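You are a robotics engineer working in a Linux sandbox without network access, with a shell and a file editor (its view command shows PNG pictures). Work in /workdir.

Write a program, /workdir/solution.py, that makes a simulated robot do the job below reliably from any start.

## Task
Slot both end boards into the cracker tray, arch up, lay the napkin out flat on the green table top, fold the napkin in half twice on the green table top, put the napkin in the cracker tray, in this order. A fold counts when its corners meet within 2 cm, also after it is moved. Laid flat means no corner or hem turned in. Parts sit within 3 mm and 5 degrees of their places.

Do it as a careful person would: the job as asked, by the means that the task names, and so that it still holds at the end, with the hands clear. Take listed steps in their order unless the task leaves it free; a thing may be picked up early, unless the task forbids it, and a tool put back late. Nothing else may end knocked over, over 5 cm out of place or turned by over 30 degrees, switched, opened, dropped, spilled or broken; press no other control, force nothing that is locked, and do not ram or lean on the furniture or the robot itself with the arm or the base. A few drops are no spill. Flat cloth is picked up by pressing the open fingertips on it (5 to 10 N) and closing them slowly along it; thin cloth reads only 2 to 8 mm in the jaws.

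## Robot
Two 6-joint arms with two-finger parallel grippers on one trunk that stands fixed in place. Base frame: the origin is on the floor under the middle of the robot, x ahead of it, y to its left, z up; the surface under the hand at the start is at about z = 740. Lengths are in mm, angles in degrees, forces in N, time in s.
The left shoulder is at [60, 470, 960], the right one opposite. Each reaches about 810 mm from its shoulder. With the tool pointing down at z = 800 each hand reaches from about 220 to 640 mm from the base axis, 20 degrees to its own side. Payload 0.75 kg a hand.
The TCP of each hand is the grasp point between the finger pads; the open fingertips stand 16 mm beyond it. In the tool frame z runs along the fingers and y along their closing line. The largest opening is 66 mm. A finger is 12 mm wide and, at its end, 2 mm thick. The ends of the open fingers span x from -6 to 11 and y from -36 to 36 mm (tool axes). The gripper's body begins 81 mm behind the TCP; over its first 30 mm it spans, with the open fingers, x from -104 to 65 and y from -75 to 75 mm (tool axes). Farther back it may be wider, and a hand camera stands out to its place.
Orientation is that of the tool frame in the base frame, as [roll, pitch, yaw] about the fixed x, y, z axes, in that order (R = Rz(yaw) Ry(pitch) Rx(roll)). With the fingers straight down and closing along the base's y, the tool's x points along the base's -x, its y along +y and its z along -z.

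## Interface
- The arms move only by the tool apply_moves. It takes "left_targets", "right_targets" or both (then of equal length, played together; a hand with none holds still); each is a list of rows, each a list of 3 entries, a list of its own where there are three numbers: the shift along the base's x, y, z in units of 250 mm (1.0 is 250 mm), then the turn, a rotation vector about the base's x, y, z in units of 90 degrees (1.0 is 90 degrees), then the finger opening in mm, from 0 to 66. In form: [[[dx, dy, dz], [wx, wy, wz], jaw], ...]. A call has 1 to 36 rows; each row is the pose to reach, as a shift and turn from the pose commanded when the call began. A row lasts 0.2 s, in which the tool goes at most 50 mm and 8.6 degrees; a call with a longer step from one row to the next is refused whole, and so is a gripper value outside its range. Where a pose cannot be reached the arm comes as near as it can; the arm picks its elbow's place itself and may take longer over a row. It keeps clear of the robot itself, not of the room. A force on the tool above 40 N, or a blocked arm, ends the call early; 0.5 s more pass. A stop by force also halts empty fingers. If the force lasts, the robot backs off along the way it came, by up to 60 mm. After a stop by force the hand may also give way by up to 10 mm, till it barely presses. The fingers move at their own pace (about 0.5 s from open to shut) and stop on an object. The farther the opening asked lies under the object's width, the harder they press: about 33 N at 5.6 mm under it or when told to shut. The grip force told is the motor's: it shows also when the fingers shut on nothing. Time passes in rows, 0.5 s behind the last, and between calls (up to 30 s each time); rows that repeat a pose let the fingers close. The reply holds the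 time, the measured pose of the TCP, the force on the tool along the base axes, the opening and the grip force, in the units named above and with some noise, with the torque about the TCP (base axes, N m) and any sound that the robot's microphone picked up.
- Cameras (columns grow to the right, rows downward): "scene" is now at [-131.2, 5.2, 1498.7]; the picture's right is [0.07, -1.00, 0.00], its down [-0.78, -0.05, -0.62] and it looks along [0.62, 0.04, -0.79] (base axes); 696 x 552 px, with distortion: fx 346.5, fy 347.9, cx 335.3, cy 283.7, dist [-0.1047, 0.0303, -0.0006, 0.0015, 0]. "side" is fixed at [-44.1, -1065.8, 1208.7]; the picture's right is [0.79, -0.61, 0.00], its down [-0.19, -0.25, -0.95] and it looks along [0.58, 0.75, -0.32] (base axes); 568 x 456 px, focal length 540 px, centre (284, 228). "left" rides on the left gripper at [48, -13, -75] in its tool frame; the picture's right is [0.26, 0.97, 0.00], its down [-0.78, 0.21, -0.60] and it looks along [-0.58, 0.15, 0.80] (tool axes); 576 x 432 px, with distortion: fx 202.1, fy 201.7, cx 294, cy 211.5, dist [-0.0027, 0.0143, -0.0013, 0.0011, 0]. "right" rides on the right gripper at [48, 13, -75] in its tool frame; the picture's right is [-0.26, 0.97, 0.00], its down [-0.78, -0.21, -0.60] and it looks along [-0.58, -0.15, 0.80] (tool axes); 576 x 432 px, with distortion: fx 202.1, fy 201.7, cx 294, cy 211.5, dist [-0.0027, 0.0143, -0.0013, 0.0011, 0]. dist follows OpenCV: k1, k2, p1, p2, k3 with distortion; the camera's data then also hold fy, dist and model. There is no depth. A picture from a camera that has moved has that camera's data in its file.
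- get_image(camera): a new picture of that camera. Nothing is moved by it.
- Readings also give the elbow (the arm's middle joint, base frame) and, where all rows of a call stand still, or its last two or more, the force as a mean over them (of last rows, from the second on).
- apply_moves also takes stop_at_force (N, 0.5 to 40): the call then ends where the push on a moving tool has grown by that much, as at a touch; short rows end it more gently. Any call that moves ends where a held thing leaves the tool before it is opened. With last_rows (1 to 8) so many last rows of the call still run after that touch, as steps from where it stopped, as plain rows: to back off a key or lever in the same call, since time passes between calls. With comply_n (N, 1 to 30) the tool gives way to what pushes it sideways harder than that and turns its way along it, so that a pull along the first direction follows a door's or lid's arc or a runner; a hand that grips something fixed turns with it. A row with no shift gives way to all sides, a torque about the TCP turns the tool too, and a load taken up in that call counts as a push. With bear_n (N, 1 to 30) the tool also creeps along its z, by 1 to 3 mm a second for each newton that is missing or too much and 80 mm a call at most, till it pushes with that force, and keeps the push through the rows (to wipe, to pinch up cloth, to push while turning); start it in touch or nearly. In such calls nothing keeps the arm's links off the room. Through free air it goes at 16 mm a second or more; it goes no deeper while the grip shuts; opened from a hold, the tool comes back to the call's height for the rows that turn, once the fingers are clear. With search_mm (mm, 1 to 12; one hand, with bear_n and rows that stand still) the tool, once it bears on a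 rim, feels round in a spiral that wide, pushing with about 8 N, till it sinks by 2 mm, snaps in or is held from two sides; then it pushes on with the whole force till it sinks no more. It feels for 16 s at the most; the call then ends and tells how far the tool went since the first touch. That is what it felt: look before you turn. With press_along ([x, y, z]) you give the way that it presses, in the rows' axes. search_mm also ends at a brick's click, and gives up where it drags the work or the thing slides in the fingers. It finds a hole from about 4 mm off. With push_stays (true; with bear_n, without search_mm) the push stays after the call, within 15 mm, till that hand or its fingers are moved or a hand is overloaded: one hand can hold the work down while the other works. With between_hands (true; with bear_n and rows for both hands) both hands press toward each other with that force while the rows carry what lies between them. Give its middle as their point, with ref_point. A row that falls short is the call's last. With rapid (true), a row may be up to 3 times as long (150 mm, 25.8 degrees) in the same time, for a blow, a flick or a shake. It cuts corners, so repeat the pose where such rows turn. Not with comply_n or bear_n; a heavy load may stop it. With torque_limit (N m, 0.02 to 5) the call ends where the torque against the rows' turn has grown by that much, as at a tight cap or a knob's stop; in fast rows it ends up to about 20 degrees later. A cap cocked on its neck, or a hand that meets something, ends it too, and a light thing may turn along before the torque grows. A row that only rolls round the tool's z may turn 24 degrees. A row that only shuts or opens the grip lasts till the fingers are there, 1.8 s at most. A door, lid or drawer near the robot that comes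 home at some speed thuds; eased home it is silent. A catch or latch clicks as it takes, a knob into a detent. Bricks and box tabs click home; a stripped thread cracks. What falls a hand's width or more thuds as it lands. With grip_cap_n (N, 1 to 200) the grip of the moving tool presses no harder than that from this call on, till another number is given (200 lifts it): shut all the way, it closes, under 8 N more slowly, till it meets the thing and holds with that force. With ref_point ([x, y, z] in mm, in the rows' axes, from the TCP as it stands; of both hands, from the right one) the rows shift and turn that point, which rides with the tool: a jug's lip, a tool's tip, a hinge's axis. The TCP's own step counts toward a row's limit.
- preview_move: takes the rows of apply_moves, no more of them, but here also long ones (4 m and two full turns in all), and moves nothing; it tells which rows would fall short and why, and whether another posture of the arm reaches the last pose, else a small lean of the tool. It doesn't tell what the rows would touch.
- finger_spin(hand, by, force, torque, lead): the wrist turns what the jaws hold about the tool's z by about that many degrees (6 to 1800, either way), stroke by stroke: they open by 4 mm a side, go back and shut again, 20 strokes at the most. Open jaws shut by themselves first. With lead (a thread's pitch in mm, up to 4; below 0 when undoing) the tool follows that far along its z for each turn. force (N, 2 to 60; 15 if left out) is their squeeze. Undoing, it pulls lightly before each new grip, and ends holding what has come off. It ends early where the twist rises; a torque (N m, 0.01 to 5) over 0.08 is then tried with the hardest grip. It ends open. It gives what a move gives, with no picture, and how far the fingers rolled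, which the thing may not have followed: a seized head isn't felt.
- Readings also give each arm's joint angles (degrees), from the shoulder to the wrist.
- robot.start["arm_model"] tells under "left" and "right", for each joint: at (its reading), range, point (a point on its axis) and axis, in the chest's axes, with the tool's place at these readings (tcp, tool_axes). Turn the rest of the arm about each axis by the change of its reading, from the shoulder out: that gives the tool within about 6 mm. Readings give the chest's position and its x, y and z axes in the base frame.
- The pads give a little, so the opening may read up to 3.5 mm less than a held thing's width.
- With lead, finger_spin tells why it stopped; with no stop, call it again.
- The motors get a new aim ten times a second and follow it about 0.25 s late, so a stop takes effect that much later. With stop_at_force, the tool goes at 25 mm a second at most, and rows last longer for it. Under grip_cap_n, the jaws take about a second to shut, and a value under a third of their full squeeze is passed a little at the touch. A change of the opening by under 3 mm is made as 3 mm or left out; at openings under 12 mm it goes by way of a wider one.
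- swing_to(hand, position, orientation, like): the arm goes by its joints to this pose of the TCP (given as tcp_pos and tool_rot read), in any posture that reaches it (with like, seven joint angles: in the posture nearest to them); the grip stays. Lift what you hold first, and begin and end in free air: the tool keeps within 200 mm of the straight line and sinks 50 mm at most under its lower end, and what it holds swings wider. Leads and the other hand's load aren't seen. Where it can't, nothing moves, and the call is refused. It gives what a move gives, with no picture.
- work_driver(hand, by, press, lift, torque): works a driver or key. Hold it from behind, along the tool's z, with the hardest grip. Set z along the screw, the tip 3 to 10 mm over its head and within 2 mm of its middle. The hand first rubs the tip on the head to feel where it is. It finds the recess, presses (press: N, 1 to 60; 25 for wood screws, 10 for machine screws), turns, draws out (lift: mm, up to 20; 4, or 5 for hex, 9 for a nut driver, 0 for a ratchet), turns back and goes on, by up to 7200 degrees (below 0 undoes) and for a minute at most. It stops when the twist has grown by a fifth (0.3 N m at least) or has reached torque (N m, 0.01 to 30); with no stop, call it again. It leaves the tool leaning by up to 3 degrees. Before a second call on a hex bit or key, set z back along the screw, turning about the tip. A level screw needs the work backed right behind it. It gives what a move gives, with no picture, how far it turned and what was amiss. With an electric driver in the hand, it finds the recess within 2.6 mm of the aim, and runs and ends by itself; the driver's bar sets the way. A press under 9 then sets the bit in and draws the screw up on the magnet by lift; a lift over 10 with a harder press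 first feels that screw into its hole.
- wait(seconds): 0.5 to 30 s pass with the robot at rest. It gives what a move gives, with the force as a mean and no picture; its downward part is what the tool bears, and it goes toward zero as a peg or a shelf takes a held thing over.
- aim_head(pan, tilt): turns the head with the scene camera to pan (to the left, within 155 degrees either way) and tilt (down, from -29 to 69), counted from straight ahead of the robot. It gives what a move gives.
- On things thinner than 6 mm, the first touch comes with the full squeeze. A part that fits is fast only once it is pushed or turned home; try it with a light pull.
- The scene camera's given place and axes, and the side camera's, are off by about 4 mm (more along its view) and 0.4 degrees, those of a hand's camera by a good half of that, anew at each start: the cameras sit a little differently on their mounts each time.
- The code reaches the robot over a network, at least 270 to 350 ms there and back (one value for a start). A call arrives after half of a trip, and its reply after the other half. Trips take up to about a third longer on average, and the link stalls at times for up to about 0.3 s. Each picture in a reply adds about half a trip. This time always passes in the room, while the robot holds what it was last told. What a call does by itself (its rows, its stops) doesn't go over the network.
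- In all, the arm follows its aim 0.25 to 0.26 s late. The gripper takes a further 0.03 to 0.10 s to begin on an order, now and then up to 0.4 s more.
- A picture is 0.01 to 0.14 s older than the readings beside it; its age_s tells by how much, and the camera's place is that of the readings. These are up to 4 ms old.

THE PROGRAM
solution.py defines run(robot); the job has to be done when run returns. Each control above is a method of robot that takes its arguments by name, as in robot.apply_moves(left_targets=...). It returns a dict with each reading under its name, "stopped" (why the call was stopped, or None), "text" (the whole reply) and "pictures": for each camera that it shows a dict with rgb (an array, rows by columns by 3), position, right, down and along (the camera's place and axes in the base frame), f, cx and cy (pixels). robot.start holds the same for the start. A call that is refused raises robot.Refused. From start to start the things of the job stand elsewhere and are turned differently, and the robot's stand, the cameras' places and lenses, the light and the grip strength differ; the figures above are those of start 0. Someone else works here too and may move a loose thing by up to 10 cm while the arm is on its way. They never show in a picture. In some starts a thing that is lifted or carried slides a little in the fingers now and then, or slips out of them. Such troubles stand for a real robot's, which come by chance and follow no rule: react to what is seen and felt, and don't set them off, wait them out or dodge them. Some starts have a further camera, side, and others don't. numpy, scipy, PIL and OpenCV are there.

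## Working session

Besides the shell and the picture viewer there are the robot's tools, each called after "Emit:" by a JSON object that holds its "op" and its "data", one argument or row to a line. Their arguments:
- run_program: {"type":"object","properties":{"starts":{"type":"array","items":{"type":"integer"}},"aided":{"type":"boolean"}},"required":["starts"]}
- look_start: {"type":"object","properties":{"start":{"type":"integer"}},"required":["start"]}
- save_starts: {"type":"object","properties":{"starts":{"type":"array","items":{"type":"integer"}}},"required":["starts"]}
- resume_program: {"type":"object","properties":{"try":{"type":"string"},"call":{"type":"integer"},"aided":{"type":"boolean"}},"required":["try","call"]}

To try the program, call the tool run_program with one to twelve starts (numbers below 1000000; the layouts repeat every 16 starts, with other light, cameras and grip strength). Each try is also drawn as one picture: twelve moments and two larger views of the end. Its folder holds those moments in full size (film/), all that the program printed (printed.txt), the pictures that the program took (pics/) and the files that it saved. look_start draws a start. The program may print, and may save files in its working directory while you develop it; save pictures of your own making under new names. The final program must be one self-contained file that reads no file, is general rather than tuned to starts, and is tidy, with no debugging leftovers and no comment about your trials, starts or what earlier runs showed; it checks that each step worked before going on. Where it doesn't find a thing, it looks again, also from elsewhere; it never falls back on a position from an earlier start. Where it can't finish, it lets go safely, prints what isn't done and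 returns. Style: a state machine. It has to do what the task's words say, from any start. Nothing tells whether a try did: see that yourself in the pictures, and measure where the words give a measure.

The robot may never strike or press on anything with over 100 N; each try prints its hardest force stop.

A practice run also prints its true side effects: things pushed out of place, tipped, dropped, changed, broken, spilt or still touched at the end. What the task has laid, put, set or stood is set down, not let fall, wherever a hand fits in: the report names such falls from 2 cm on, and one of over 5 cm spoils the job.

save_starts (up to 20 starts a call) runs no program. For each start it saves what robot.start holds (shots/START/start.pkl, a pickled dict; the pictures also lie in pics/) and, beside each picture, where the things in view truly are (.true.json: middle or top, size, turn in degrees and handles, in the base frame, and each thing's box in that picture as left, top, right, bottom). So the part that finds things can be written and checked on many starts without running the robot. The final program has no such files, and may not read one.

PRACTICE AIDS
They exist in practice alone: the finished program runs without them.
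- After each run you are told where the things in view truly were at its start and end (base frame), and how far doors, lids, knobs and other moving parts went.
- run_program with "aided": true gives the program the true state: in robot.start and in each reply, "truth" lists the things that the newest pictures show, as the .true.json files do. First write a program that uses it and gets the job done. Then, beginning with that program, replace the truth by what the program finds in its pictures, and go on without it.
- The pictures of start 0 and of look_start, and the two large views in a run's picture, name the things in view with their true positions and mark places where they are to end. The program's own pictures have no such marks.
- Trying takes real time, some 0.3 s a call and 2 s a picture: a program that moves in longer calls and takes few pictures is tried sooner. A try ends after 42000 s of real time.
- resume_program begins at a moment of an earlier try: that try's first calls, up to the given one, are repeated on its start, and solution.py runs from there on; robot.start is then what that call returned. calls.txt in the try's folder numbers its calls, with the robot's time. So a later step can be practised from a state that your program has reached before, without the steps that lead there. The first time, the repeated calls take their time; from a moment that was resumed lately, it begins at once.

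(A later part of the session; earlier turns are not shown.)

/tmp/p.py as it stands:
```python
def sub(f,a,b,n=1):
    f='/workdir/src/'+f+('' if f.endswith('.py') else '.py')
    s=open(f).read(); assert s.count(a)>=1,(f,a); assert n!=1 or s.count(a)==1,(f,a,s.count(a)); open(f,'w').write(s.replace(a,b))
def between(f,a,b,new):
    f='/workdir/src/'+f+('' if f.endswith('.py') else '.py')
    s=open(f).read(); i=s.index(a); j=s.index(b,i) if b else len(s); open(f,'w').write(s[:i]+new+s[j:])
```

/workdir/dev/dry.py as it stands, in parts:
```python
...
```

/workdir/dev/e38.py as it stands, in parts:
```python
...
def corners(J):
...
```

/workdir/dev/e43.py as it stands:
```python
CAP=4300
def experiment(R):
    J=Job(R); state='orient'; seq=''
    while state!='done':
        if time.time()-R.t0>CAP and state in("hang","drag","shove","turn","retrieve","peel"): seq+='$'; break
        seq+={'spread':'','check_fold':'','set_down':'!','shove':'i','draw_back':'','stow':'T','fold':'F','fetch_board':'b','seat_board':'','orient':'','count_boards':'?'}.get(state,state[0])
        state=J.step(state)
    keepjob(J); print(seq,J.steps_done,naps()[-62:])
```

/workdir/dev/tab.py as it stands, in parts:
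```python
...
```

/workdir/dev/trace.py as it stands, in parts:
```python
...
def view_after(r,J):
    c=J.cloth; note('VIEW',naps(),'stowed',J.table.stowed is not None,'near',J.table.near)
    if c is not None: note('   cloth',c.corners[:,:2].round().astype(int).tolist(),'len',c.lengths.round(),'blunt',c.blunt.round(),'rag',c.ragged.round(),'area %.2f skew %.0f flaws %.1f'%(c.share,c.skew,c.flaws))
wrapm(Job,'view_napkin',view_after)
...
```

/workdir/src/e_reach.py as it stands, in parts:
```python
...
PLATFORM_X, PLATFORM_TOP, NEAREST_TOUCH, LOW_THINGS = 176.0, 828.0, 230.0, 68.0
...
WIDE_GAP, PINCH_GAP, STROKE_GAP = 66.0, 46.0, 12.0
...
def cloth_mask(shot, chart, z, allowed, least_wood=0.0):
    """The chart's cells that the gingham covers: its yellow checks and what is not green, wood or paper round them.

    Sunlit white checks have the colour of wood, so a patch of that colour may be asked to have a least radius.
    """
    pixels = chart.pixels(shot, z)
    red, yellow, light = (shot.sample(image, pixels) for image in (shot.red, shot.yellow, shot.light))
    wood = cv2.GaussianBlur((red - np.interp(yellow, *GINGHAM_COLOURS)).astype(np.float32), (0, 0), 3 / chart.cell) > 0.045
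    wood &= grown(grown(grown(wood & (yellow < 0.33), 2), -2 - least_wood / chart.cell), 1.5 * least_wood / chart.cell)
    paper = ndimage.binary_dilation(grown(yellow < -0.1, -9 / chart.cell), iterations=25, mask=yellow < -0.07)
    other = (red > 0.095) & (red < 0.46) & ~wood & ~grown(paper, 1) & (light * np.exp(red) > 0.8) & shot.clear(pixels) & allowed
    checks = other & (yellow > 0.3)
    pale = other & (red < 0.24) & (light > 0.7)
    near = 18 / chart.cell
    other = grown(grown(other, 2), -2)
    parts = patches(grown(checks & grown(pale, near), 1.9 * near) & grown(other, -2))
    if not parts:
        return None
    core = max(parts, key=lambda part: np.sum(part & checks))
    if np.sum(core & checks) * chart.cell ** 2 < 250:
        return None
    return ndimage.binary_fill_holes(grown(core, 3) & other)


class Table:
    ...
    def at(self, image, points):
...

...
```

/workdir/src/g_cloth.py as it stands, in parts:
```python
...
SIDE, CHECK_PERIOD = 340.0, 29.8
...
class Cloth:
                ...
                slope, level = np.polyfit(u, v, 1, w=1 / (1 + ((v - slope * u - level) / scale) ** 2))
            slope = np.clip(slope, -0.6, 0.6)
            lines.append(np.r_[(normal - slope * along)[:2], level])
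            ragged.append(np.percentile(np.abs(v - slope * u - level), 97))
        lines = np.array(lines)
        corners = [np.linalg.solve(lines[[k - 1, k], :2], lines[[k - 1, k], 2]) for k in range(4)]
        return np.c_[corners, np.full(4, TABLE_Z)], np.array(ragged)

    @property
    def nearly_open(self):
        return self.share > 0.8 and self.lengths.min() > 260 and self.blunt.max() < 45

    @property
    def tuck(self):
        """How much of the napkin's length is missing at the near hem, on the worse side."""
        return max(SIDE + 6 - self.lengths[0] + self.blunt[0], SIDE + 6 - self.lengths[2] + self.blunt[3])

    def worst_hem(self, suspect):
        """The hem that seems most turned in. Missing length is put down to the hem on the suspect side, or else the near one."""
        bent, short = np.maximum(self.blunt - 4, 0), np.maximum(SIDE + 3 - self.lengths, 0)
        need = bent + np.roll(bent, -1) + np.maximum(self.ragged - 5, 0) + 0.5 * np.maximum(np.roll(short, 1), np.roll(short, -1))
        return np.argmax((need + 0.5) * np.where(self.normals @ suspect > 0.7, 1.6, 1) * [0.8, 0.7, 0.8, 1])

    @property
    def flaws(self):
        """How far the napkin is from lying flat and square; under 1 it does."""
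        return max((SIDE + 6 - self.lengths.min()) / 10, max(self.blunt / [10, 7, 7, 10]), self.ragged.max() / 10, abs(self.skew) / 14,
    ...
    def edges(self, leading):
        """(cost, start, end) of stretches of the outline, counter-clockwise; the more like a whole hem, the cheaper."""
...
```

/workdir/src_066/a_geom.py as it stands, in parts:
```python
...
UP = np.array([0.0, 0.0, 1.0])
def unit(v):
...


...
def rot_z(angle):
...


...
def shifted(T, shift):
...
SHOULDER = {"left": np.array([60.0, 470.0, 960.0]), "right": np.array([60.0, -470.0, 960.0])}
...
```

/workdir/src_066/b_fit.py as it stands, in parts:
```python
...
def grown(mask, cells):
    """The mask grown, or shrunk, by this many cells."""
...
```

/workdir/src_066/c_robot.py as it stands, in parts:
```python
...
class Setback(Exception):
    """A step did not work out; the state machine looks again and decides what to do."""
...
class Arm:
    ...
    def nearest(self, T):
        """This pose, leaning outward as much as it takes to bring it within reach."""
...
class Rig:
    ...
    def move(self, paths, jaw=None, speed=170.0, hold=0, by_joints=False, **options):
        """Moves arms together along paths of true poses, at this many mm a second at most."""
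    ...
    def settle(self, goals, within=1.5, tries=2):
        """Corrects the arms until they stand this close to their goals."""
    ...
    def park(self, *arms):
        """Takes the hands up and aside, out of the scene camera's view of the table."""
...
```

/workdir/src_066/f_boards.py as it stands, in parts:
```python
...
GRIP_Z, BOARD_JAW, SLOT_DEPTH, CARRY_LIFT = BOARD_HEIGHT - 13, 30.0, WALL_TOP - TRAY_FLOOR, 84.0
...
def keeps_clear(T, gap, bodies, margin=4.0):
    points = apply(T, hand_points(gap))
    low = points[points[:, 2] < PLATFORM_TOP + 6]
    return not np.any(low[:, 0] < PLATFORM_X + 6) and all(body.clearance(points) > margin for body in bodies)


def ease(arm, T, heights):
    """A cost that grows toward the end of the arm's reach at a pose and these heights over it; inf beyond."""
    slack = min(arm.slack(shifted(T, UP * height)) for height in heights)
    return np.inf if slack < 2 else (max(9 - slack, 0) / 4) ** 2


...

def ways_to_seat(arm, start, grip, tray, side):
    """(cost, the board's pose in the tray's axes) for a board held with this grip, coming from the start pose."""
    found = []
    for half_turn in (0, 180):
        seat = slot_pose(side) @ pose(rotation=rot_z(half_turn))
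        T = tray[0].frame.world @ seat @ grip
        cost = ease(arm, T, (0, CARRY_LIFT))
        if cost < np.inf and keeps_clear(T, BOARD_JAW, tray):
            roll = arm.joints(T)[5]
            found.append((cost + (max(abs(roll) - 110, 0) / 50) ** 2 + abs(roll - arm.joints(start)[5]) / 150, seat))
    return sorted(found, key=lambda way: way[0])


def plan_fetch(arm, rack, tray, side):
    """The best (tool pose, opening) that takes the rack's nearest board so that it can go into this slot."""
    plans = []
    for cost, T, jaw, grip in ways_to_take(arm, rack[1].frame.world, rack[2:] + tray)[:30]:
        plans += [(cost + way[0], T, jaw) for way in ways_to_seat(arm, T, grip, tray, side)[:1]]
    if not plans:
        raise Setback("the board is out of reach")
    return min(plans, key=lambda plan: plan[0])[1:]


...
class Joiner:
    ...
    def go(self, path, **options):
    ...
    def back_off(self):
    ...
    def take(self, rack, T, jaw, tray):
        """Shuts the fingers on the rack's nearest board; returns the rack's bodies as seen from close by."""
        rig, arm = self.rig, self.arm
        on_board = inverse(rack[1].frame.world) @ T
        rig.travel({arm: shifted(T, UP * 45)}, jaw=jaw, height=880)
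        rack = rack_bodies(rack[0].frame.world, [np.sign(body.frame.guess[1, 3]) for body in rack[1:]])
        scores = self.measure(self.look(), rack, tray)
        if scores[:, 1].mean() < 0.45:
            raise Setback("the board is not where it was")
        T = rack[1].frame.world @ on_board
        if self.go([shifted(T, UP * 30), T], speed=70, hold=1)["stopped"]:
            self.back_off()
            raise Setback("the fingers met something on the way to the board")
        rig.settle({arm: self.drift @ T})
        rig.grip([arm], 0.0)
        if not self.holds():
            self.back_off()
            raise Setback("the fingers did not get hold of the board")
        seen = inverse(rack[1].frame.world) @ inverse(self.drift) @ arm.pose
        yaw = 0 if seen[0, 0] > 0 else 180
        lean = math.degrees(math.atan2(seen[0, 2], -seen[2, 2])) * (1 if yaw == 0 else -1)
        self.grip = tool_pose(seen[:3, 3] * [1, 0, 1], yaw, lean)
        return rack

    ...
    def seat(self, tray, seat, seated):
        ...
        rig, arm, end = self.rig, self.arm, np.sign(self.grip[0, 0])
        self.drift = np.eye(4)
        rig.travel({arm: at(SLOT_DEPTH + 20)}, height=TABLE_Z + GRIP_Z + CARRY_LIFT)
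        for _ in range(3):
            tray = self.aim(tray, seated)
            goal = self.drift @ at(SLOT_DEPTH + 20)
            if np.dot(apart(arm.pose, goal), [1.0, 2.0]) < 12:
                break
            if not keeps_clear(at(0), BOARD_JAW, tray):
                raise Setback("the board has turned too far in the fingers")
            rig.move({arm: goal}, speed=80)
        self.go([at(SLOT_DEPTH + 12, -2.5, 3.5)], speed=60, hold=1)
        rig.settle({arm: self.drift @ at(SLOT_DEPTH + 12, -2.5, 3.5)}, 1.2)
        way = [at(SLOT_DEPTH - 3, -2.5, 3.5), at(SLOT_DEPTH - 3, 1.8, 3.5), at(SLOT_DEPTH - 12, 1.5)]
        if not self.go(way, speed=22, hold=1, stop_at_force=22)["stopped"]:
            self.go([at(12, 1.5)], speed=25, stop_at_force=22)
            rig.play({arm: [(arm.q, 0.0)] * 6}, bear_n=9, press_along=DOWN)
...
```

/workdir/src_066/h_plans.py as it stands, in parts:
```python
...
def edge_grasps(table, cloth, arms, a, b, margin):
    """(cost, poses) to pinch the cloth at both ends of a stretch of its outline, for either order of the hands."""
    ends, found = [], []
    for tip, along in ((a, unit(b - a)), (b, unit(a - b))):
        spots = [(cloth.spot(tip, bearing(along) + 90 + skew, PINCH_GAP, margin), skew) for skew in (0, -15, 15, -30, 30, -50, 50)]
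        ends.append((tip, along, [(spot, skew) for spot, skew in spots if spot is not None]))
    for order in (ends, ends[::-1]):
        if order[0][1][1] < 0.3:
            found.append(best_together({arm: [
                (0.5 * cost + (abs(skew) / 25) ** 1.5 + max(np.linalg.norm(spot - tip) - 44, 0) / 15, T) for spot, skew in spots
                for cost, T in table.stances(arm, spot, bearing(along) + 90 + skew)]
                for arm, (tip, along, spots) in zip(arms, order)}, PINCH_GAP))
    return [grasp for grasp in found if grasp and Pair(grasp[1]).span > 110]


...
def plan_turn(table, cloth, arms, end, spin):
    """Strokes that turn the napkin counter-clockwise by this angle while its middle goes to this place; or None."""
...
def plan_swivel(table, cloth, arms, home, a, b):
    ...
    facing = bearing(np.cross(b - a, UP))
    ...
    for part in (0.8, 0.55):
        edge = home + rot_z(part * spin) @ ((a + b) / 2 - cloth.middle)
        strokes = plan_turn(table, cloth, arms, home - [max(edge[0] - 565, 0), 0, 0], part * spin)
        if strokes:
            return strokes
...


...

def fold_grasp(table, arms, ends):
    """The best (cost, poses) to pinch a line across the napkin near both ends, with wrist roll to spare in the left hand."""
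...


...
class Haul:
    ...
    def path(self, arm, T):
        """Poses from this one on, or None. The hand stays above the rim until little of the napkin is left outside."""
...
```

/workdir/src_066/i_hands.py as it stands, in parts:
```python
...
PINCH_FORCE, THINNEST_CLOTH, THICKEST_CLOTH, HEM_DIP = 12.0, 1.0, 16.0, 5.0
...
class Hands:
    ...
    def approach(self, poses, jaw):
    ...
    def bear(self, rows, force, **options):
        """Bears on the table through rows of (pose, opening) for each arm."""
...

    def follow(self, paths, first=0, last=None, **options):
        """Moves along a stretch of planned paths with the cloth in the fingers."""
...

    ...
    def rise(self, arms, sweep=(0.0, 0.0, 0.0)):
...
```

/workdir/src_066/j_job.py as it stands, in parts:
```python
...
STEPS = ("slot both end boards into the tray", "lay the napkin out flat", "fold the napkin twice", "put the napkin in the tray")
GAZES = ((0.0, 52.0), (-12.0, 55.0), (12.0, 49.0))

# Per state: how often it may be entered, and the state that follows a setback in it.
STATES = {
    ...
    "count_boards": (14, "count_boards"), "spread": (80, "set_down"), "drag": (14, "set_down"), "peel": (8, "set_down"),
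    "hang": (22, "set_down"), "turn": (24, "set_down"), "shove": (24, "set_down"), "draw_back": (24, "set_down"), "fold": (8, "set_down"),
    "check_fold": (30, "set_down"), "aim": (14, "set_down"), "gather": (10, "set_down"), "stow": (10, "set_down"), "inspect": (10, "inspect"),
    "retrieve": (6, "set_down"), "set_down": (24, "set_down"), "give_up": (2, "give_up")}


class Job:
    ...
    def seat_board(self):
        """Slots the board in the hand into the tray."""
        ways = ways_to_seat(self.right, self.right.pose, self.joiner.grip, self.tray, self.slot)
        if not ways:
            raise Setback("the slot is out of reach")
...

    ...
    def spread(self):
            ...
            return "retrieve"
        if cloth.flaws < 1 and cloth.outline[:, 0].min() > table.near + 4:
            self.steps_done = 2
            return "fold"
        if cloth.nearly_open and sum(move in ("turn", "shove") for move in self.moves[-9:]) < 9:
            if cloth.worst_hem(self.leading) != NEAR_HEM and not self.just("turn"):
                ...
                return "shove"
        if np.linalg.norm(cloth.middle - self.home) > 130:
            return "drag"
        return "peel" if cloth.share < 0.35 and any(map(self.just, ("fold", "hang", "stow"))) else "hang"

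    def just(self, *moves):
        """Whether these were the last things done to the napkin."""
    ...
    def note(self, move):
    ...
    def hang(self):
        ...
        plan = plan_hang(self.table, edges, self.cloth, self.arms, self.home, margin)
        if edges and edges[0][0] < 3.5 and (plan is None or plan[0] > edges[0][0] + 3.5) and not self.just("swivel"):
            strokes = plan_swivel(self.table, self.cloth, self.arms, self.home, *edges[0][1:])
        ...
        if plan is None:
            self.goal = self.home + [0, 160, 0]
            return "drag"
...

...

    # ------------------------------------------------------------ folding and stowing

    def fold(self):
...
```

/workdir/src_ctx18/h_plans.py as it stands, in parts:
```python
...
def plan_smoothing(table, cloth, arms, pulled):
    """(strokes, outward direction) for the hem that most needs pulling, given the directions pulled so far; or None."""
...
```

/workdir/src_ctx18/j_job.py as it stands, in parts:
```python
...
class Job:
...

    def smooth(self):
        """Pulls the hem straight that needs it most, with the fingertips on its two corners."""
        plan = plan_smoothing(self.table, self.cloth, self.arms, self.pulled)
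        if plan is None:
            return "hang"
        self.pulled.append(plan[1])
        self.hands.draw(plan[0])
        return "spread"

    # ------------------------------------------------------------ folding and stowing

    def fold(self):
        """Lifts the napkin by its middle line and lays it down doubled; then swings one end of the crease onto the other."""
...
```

View /workdir/v/a.png

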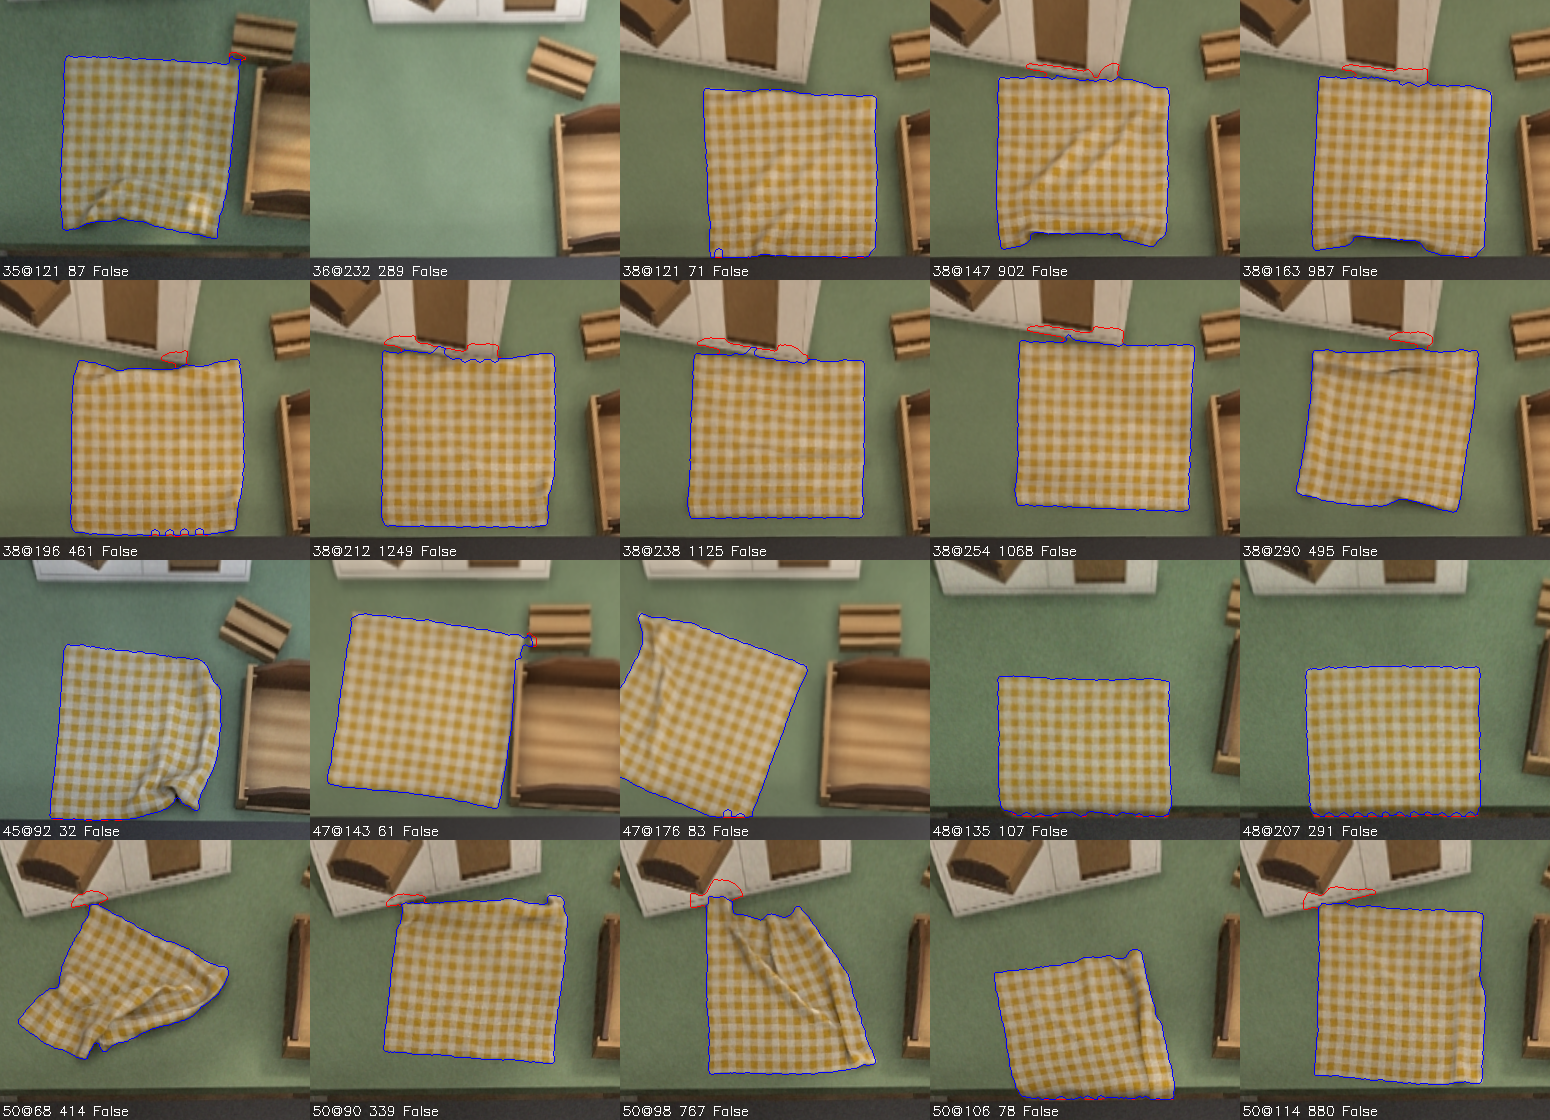

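```bash
cd /workdir; python3 - <<'E'
import sys; sys.path.insert(0,'dev')
from p import *
sub('e_reach','''    paper = ndimage.binary_dilation(grown(yellow < -0.1, -9 / chart.cell), iterations=25, mask=yellow < -0.07)
''','''    paper = (yellow < -0.07) & (light > 0.8)
    paper = ndimage.binary_dilation(grown(paper & (yellow < -0.1), -9 / chart.cell), iterations=25, mask=paper)
''')
# ears
between('g_cloth','''    @property
    def flaws(self):''','''    @property
    def folded''','''    @property
    def ears(self):
        """The near corners of which just the tip is missing from the outline, as when a crease holds it upright."""
        return [k for k in (0, 3) if 10 <= self.blunt[k] < 20]

    def flaws(self, excused=()):
        """How far the napkin is from lying flat and square, leaving some corners aside; under 1 it does."""
        return max((SIDE + 6 - self.lengths.min()) / 10, max(np.delete(self.blunt / [10, 7, 7, 10], list(excused))),
                   self.ragged.max() / (10 + 3 * len(excused)), abs(self.skew) / 14, (1.03 - self.share) / 0.04)

''')
sub('j_job','''        if cloth.flaws < 1 and cloth.outline[:, 0].min() > table.near + 4:
            self.steps_done = 2
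            return "fold"
''','''        lenience = min(1 + 0.04 * max(len(self.moves) - 8, 0), 1.4)
        if cloth.outline[:, 0].min() > table.near + 4:
            if cloth.flaws(cloth.ears if self.just("smooth") else ()) < lenience:
                self.steps_done = 2
                return "fold"
            if self.just("shove") and cloth.flaws(cloth.ears) < lenience:
                return "smooth"
''')
sub('j_job','''        if np.linalg.norm(cloth.middle - self.home) > 130:
            return "drag"
''','''        if not cloth.nearly_open and self.moves[-4:].count("hang") >= 3 and "drag" not in self.moves[-4:]:
            self.goal = self.home + ASIDE
        if np.linalg.norm(cloth.middle - self.goal) > 130:
            return "drag"
''')
sub('j_job','self.goal = self.home + [0, 160, 0]','self.goal = self.home + ASIDE')
sub('j_job','(12.0, 49.0))\n','(12.0, 49.0))\nASIDE = (0.0, 220.0, 0.0)\n')
sub('j_job','edges[0][0] < 3.5 and (plan is None or plan[0] > edges[0][0] + 3.5)','edges[0][0] < 4 and (plan is None or plan[0] > edges[0][0] + 3.5)')
sub('j_job','''    # ------------------------------------------------------------ folding and stowing
''','''    def smooth(self):
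        """Strokes corner tips that stand up outward and presses them flat."""
        self.note("smooth")
        for k in self.cloth.ears:
            stroke = plan_smoothing(self.table, self.arms, self.cloth.corners[k], unit(self.cloth.corners[k] - self.cloth.middle))
            if stroke:
                self.hands.smooth(*stroke)
                self.rig.park(stroke[0])
        return "spread"

    # ------------------------------------------------------------ folding and stowing
''')
sub('j_job','''"draw_back": (24, "set_down"), "fold": (8, "set_down"),
    "check_fold": (30, "set_down"), "aim": (14, "set_down"), "gather": (10, "set_down"), "stow": (10, "set_down"), "inspect": (10, "inspect"),
    "retrieve"''','''"draw_back": (24, "set_down"),
    "smooth": (12, "set_down"), "fold": (8, "set_down"), "check_fold": (40, "set_down"), "aim": (14, "set_down"),
    "gather": (10, "set_down"), "stow": (10, "set_down"), "inspect": (10, "inspect"),
    "retrieve"''')
sub('h_plans','''def fold_grasp(''','''def plan_smoothing(table, arms, corner, outward):
    """(arm, first pose, last pose) for fingertips that pass from inside the napkin to the tip of this corner; or None."""
    options = [(cost, arm, *path) for arm in arms for cost, path in table.strokes(arm, corner - np.outer([44, 11], outward))]
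    return min(options, key=lambda option: option[0])[1:] if options else None


def fold_grasp(''')
sub('i_hands','''    def follow(self''','''    def smooth(self, arm, first, last):
        """Skims the cloth from the first pose to the last, and presses on it there."""
        self.approach({arm: first}, STROKE_GAP)
        self.rig.move({arm: shifted(last, UP * (arm.floor + 4))}, speed=40, hold=1)
        self.bear({arm: [(arm.pose, STROKE_GAP)] * 8}, PINCH_FORCE)
        self.rise([arm])

    def follow(self''')
sub('h_plans','max(np.linalg.norm(spot - tip) - 44, 0) / 15, T)','max(np.linalg.norm(spot - tip) - 44, 0) / 10, T)')
sub('h_plans','''        edge = home + rot_z(part * spin) @ ((a + b) / 2 - cloth.middle)
        strokes = plan_turn(table, cloth, arms, home - [max(edge[0] - 565, 0), 0, 0], part * spin)
''','''        x, y, _ = min(home + (np.array([a, b]) - cloth.middle) @ rot_z(part * spin).T - SHOULDER["right"], key=lambda end: end[1])
        beyond = x - math.sqrt(max(565 ** 2 - max(y - 120, 0) ** 2, 400 ** 2))
        strokes = plan_turn(table, cloth, arms, home - [np.clip(beyond, 0, 110), 0, 0], part * spin)
''')
# boards
sub('f_boards','''    low = points[points[:, 2] < PLATFORM_TOP + 6]
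    return not np.any(low[:, 0] < PLATFORM_X + 6) and''','''    low = points[points[:, 2] < PLATFORM_TOP + 2 + margin]
    return not np.any(low[:, 0] < PLATFORM_X + 2 + margin) and''')
sub('f_boards','def ease(arm, T, heights):','def ease(arm, T, heights, least=2.0):')
sub('f_boards','np.inf if slack < 2 else','np.inf if slack < least else')
sub('f_boards','def ways_to_seat(arm, start, grip, tray, side):','def ways_to_seat(arm, start, grip, tray, side, margin):')
sub('f_boards','''        cost = ease(arm, T, (0, CARRY_LIFT))
        if cost < np.inf and keeps_clear(T, BOARD_JAW, tray):
''','''        cost = ease(arm, T, (0, CARRY_LIFT), max(margin / 2, 0))
        if cost < np.inf and keeps_clear(T, BOARD_JAW, tray, margin):
            cost += 2 * (not keeps_clear(T, BOARD_JAW, tray, margin + 6))
''')
sub('f_boards','ways_to_seat(arm, T, grip, tray, side)[:1]','ways_to_seat(arm, T, grip, tray, side, 4.0)[:1]')
sub('j_job','self.joiner.grip, self.tray, self.slot)\n        if not ways','self.joiner.grip, self.tray, self.slot, -2.0)\n        if not ways')
sub('f_boards','if not keeps_clear(at(0), BOARD_JAW, tray):','if not keeps_clear(at(0), BOARD_JAW, tray, -2.0):')
sub('f_boards','''        T = rack[1].frame.world @ on_board
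        if self.go([shifted(T, UP * 30), T], speed=70, hold=1)["stopped"]:
            self.back_off()
            raise Setback("the fingers met something on the way to the board")
        rig.settle({arm: self.drift @ T})
''','''        over, T = (arm.nearest(self.drift @ shifted(rack[1].frame.world @ on_board, UP * height)) for height in (30, 0))
        if rig.move({arm: [over, T]}, speed=70, hold=1)["stopped"]:
            self.back_off()
            raise Setback("the fingers met something on the way to the board")
        rig.settle({arm: T})
''')
E
sed -i 's/c.share,c.skew,c.flaws)/c.share,c.skew,c.flaws())/' dev/trace.py; sed -i "s/'shove':'i',/'shove':'i','smooth':'m',/" dev/e43.py
echo "wrapm(Hands,'smooth',lambda r,H,*a:note('smoothed',naps()),before=lambda H,a,A,B:note('smooth',posenote({a:A}),posenote({a:B})))" >> dev/trace.py
cat dev/t78.py; grep -n "flaws" dev/sq.py dev/tab.py | head
```

```text
from v import *
import time
for s,k in ((36,90),(36,108),(36,217),(43,70),(47,90),(35,184),(35,196),(40,91),(39,138),(40,146),(47,220),(39,216),(36,178),(40,266)):
    run='061_start%s'%s; L=load_log(run)
    st=sorted(glob.glob('/workdir/runs/%s/state_*.pkl'%run),key=lambda f:int(f[:-4].split('_')[-1]))[-1]; tray=pickle.load(open(st,'rb'))['tray']
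    g,sh=shot_at(L,k,st); T=Table(sh,tray); c=Cloth(T); home=free_middle(T); arms=g.left,g.right; t0=time.time()
    if c.share>.35:
        e=c.edges(np.zeros(3))[0]; S=plan_swivel(T,c,arms,home,*e[1:])
        print(s,k,'swivel',round(e[0],1),S and [(tip_of(P[0])[:2].round(),tip_of(P[-1])[:2].round(),round(wrap(tool_yaw(P[-1])-tool_yaw(P[0])))) for P in S.values()],'%.1fs'%(time.time()-t0))
    else:
        P=plan_peel(T,c,g.left,unit([1,-1,0]) if k in(138,146,220,266) else heading(-90))
        print(s,k,'peel',P and [tip_of(x).round() for x in [P[0][g.left]]+P[1][g.left][-1:]],'%.1fs'%(time.time()-t0))
dev/sq.py:29:        fl=re.search(r'flaws ([\d.]+)',t[i+1]); 
dev/tab.py:10:            fl=re.search(r'flaws ([\d.]+)',t[i+1]); ar=re.search(r'area ([\d.]+)',t[i+1])
```

```bash
cd /workdir; ls; wc -l src/*; cat build.sh; cat dev/dryall.sh
```

```text
build.sh
dev
pics
runs
shots
solution.py
src
src_024
src_065
src_066
src_ctx12
src_ctx17
src_ctx18
src_ctx19a
src_ctx20a
start0
v
   122 src/a_geom.py
   289 src/b_fit.py
   273 src/c_robot.py
   218 src/d_survey.py
   224 src/e_reach.py
   223 src/f_boards.py
   194 src/g_cloth.py
   423 src/h_plans.py
   211 src/i_hands.py
   409 src/j_job.py
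  2586 total
#!/bin/bash
# build.sh            -> final program;  build.sh dev/x.py ... -> with harness and experiment
cd /workdir
if [ $# -eq 0 ]; then cat src/[a-z]_*.py > solution.py; else cat src/[a-z]_*.py dev/harness.py "$@" > solution.py; fi
python3 -m py_compile solution.py && rm -rf __pycache__; wc -l solution.py
cd /workdir/dev; python3 dry.py 026_start0/pics/034 026_start0/pics/047 063_start0/pics/102 063_start0/pics/111 061_start43/pics/119 061_start43/pics/128 063_start0/pics/111 063_start0/pics/083 060_start0/pics/154 060_start0/pics/165 060_start0/pics/193 2>&1 | tail -5
```

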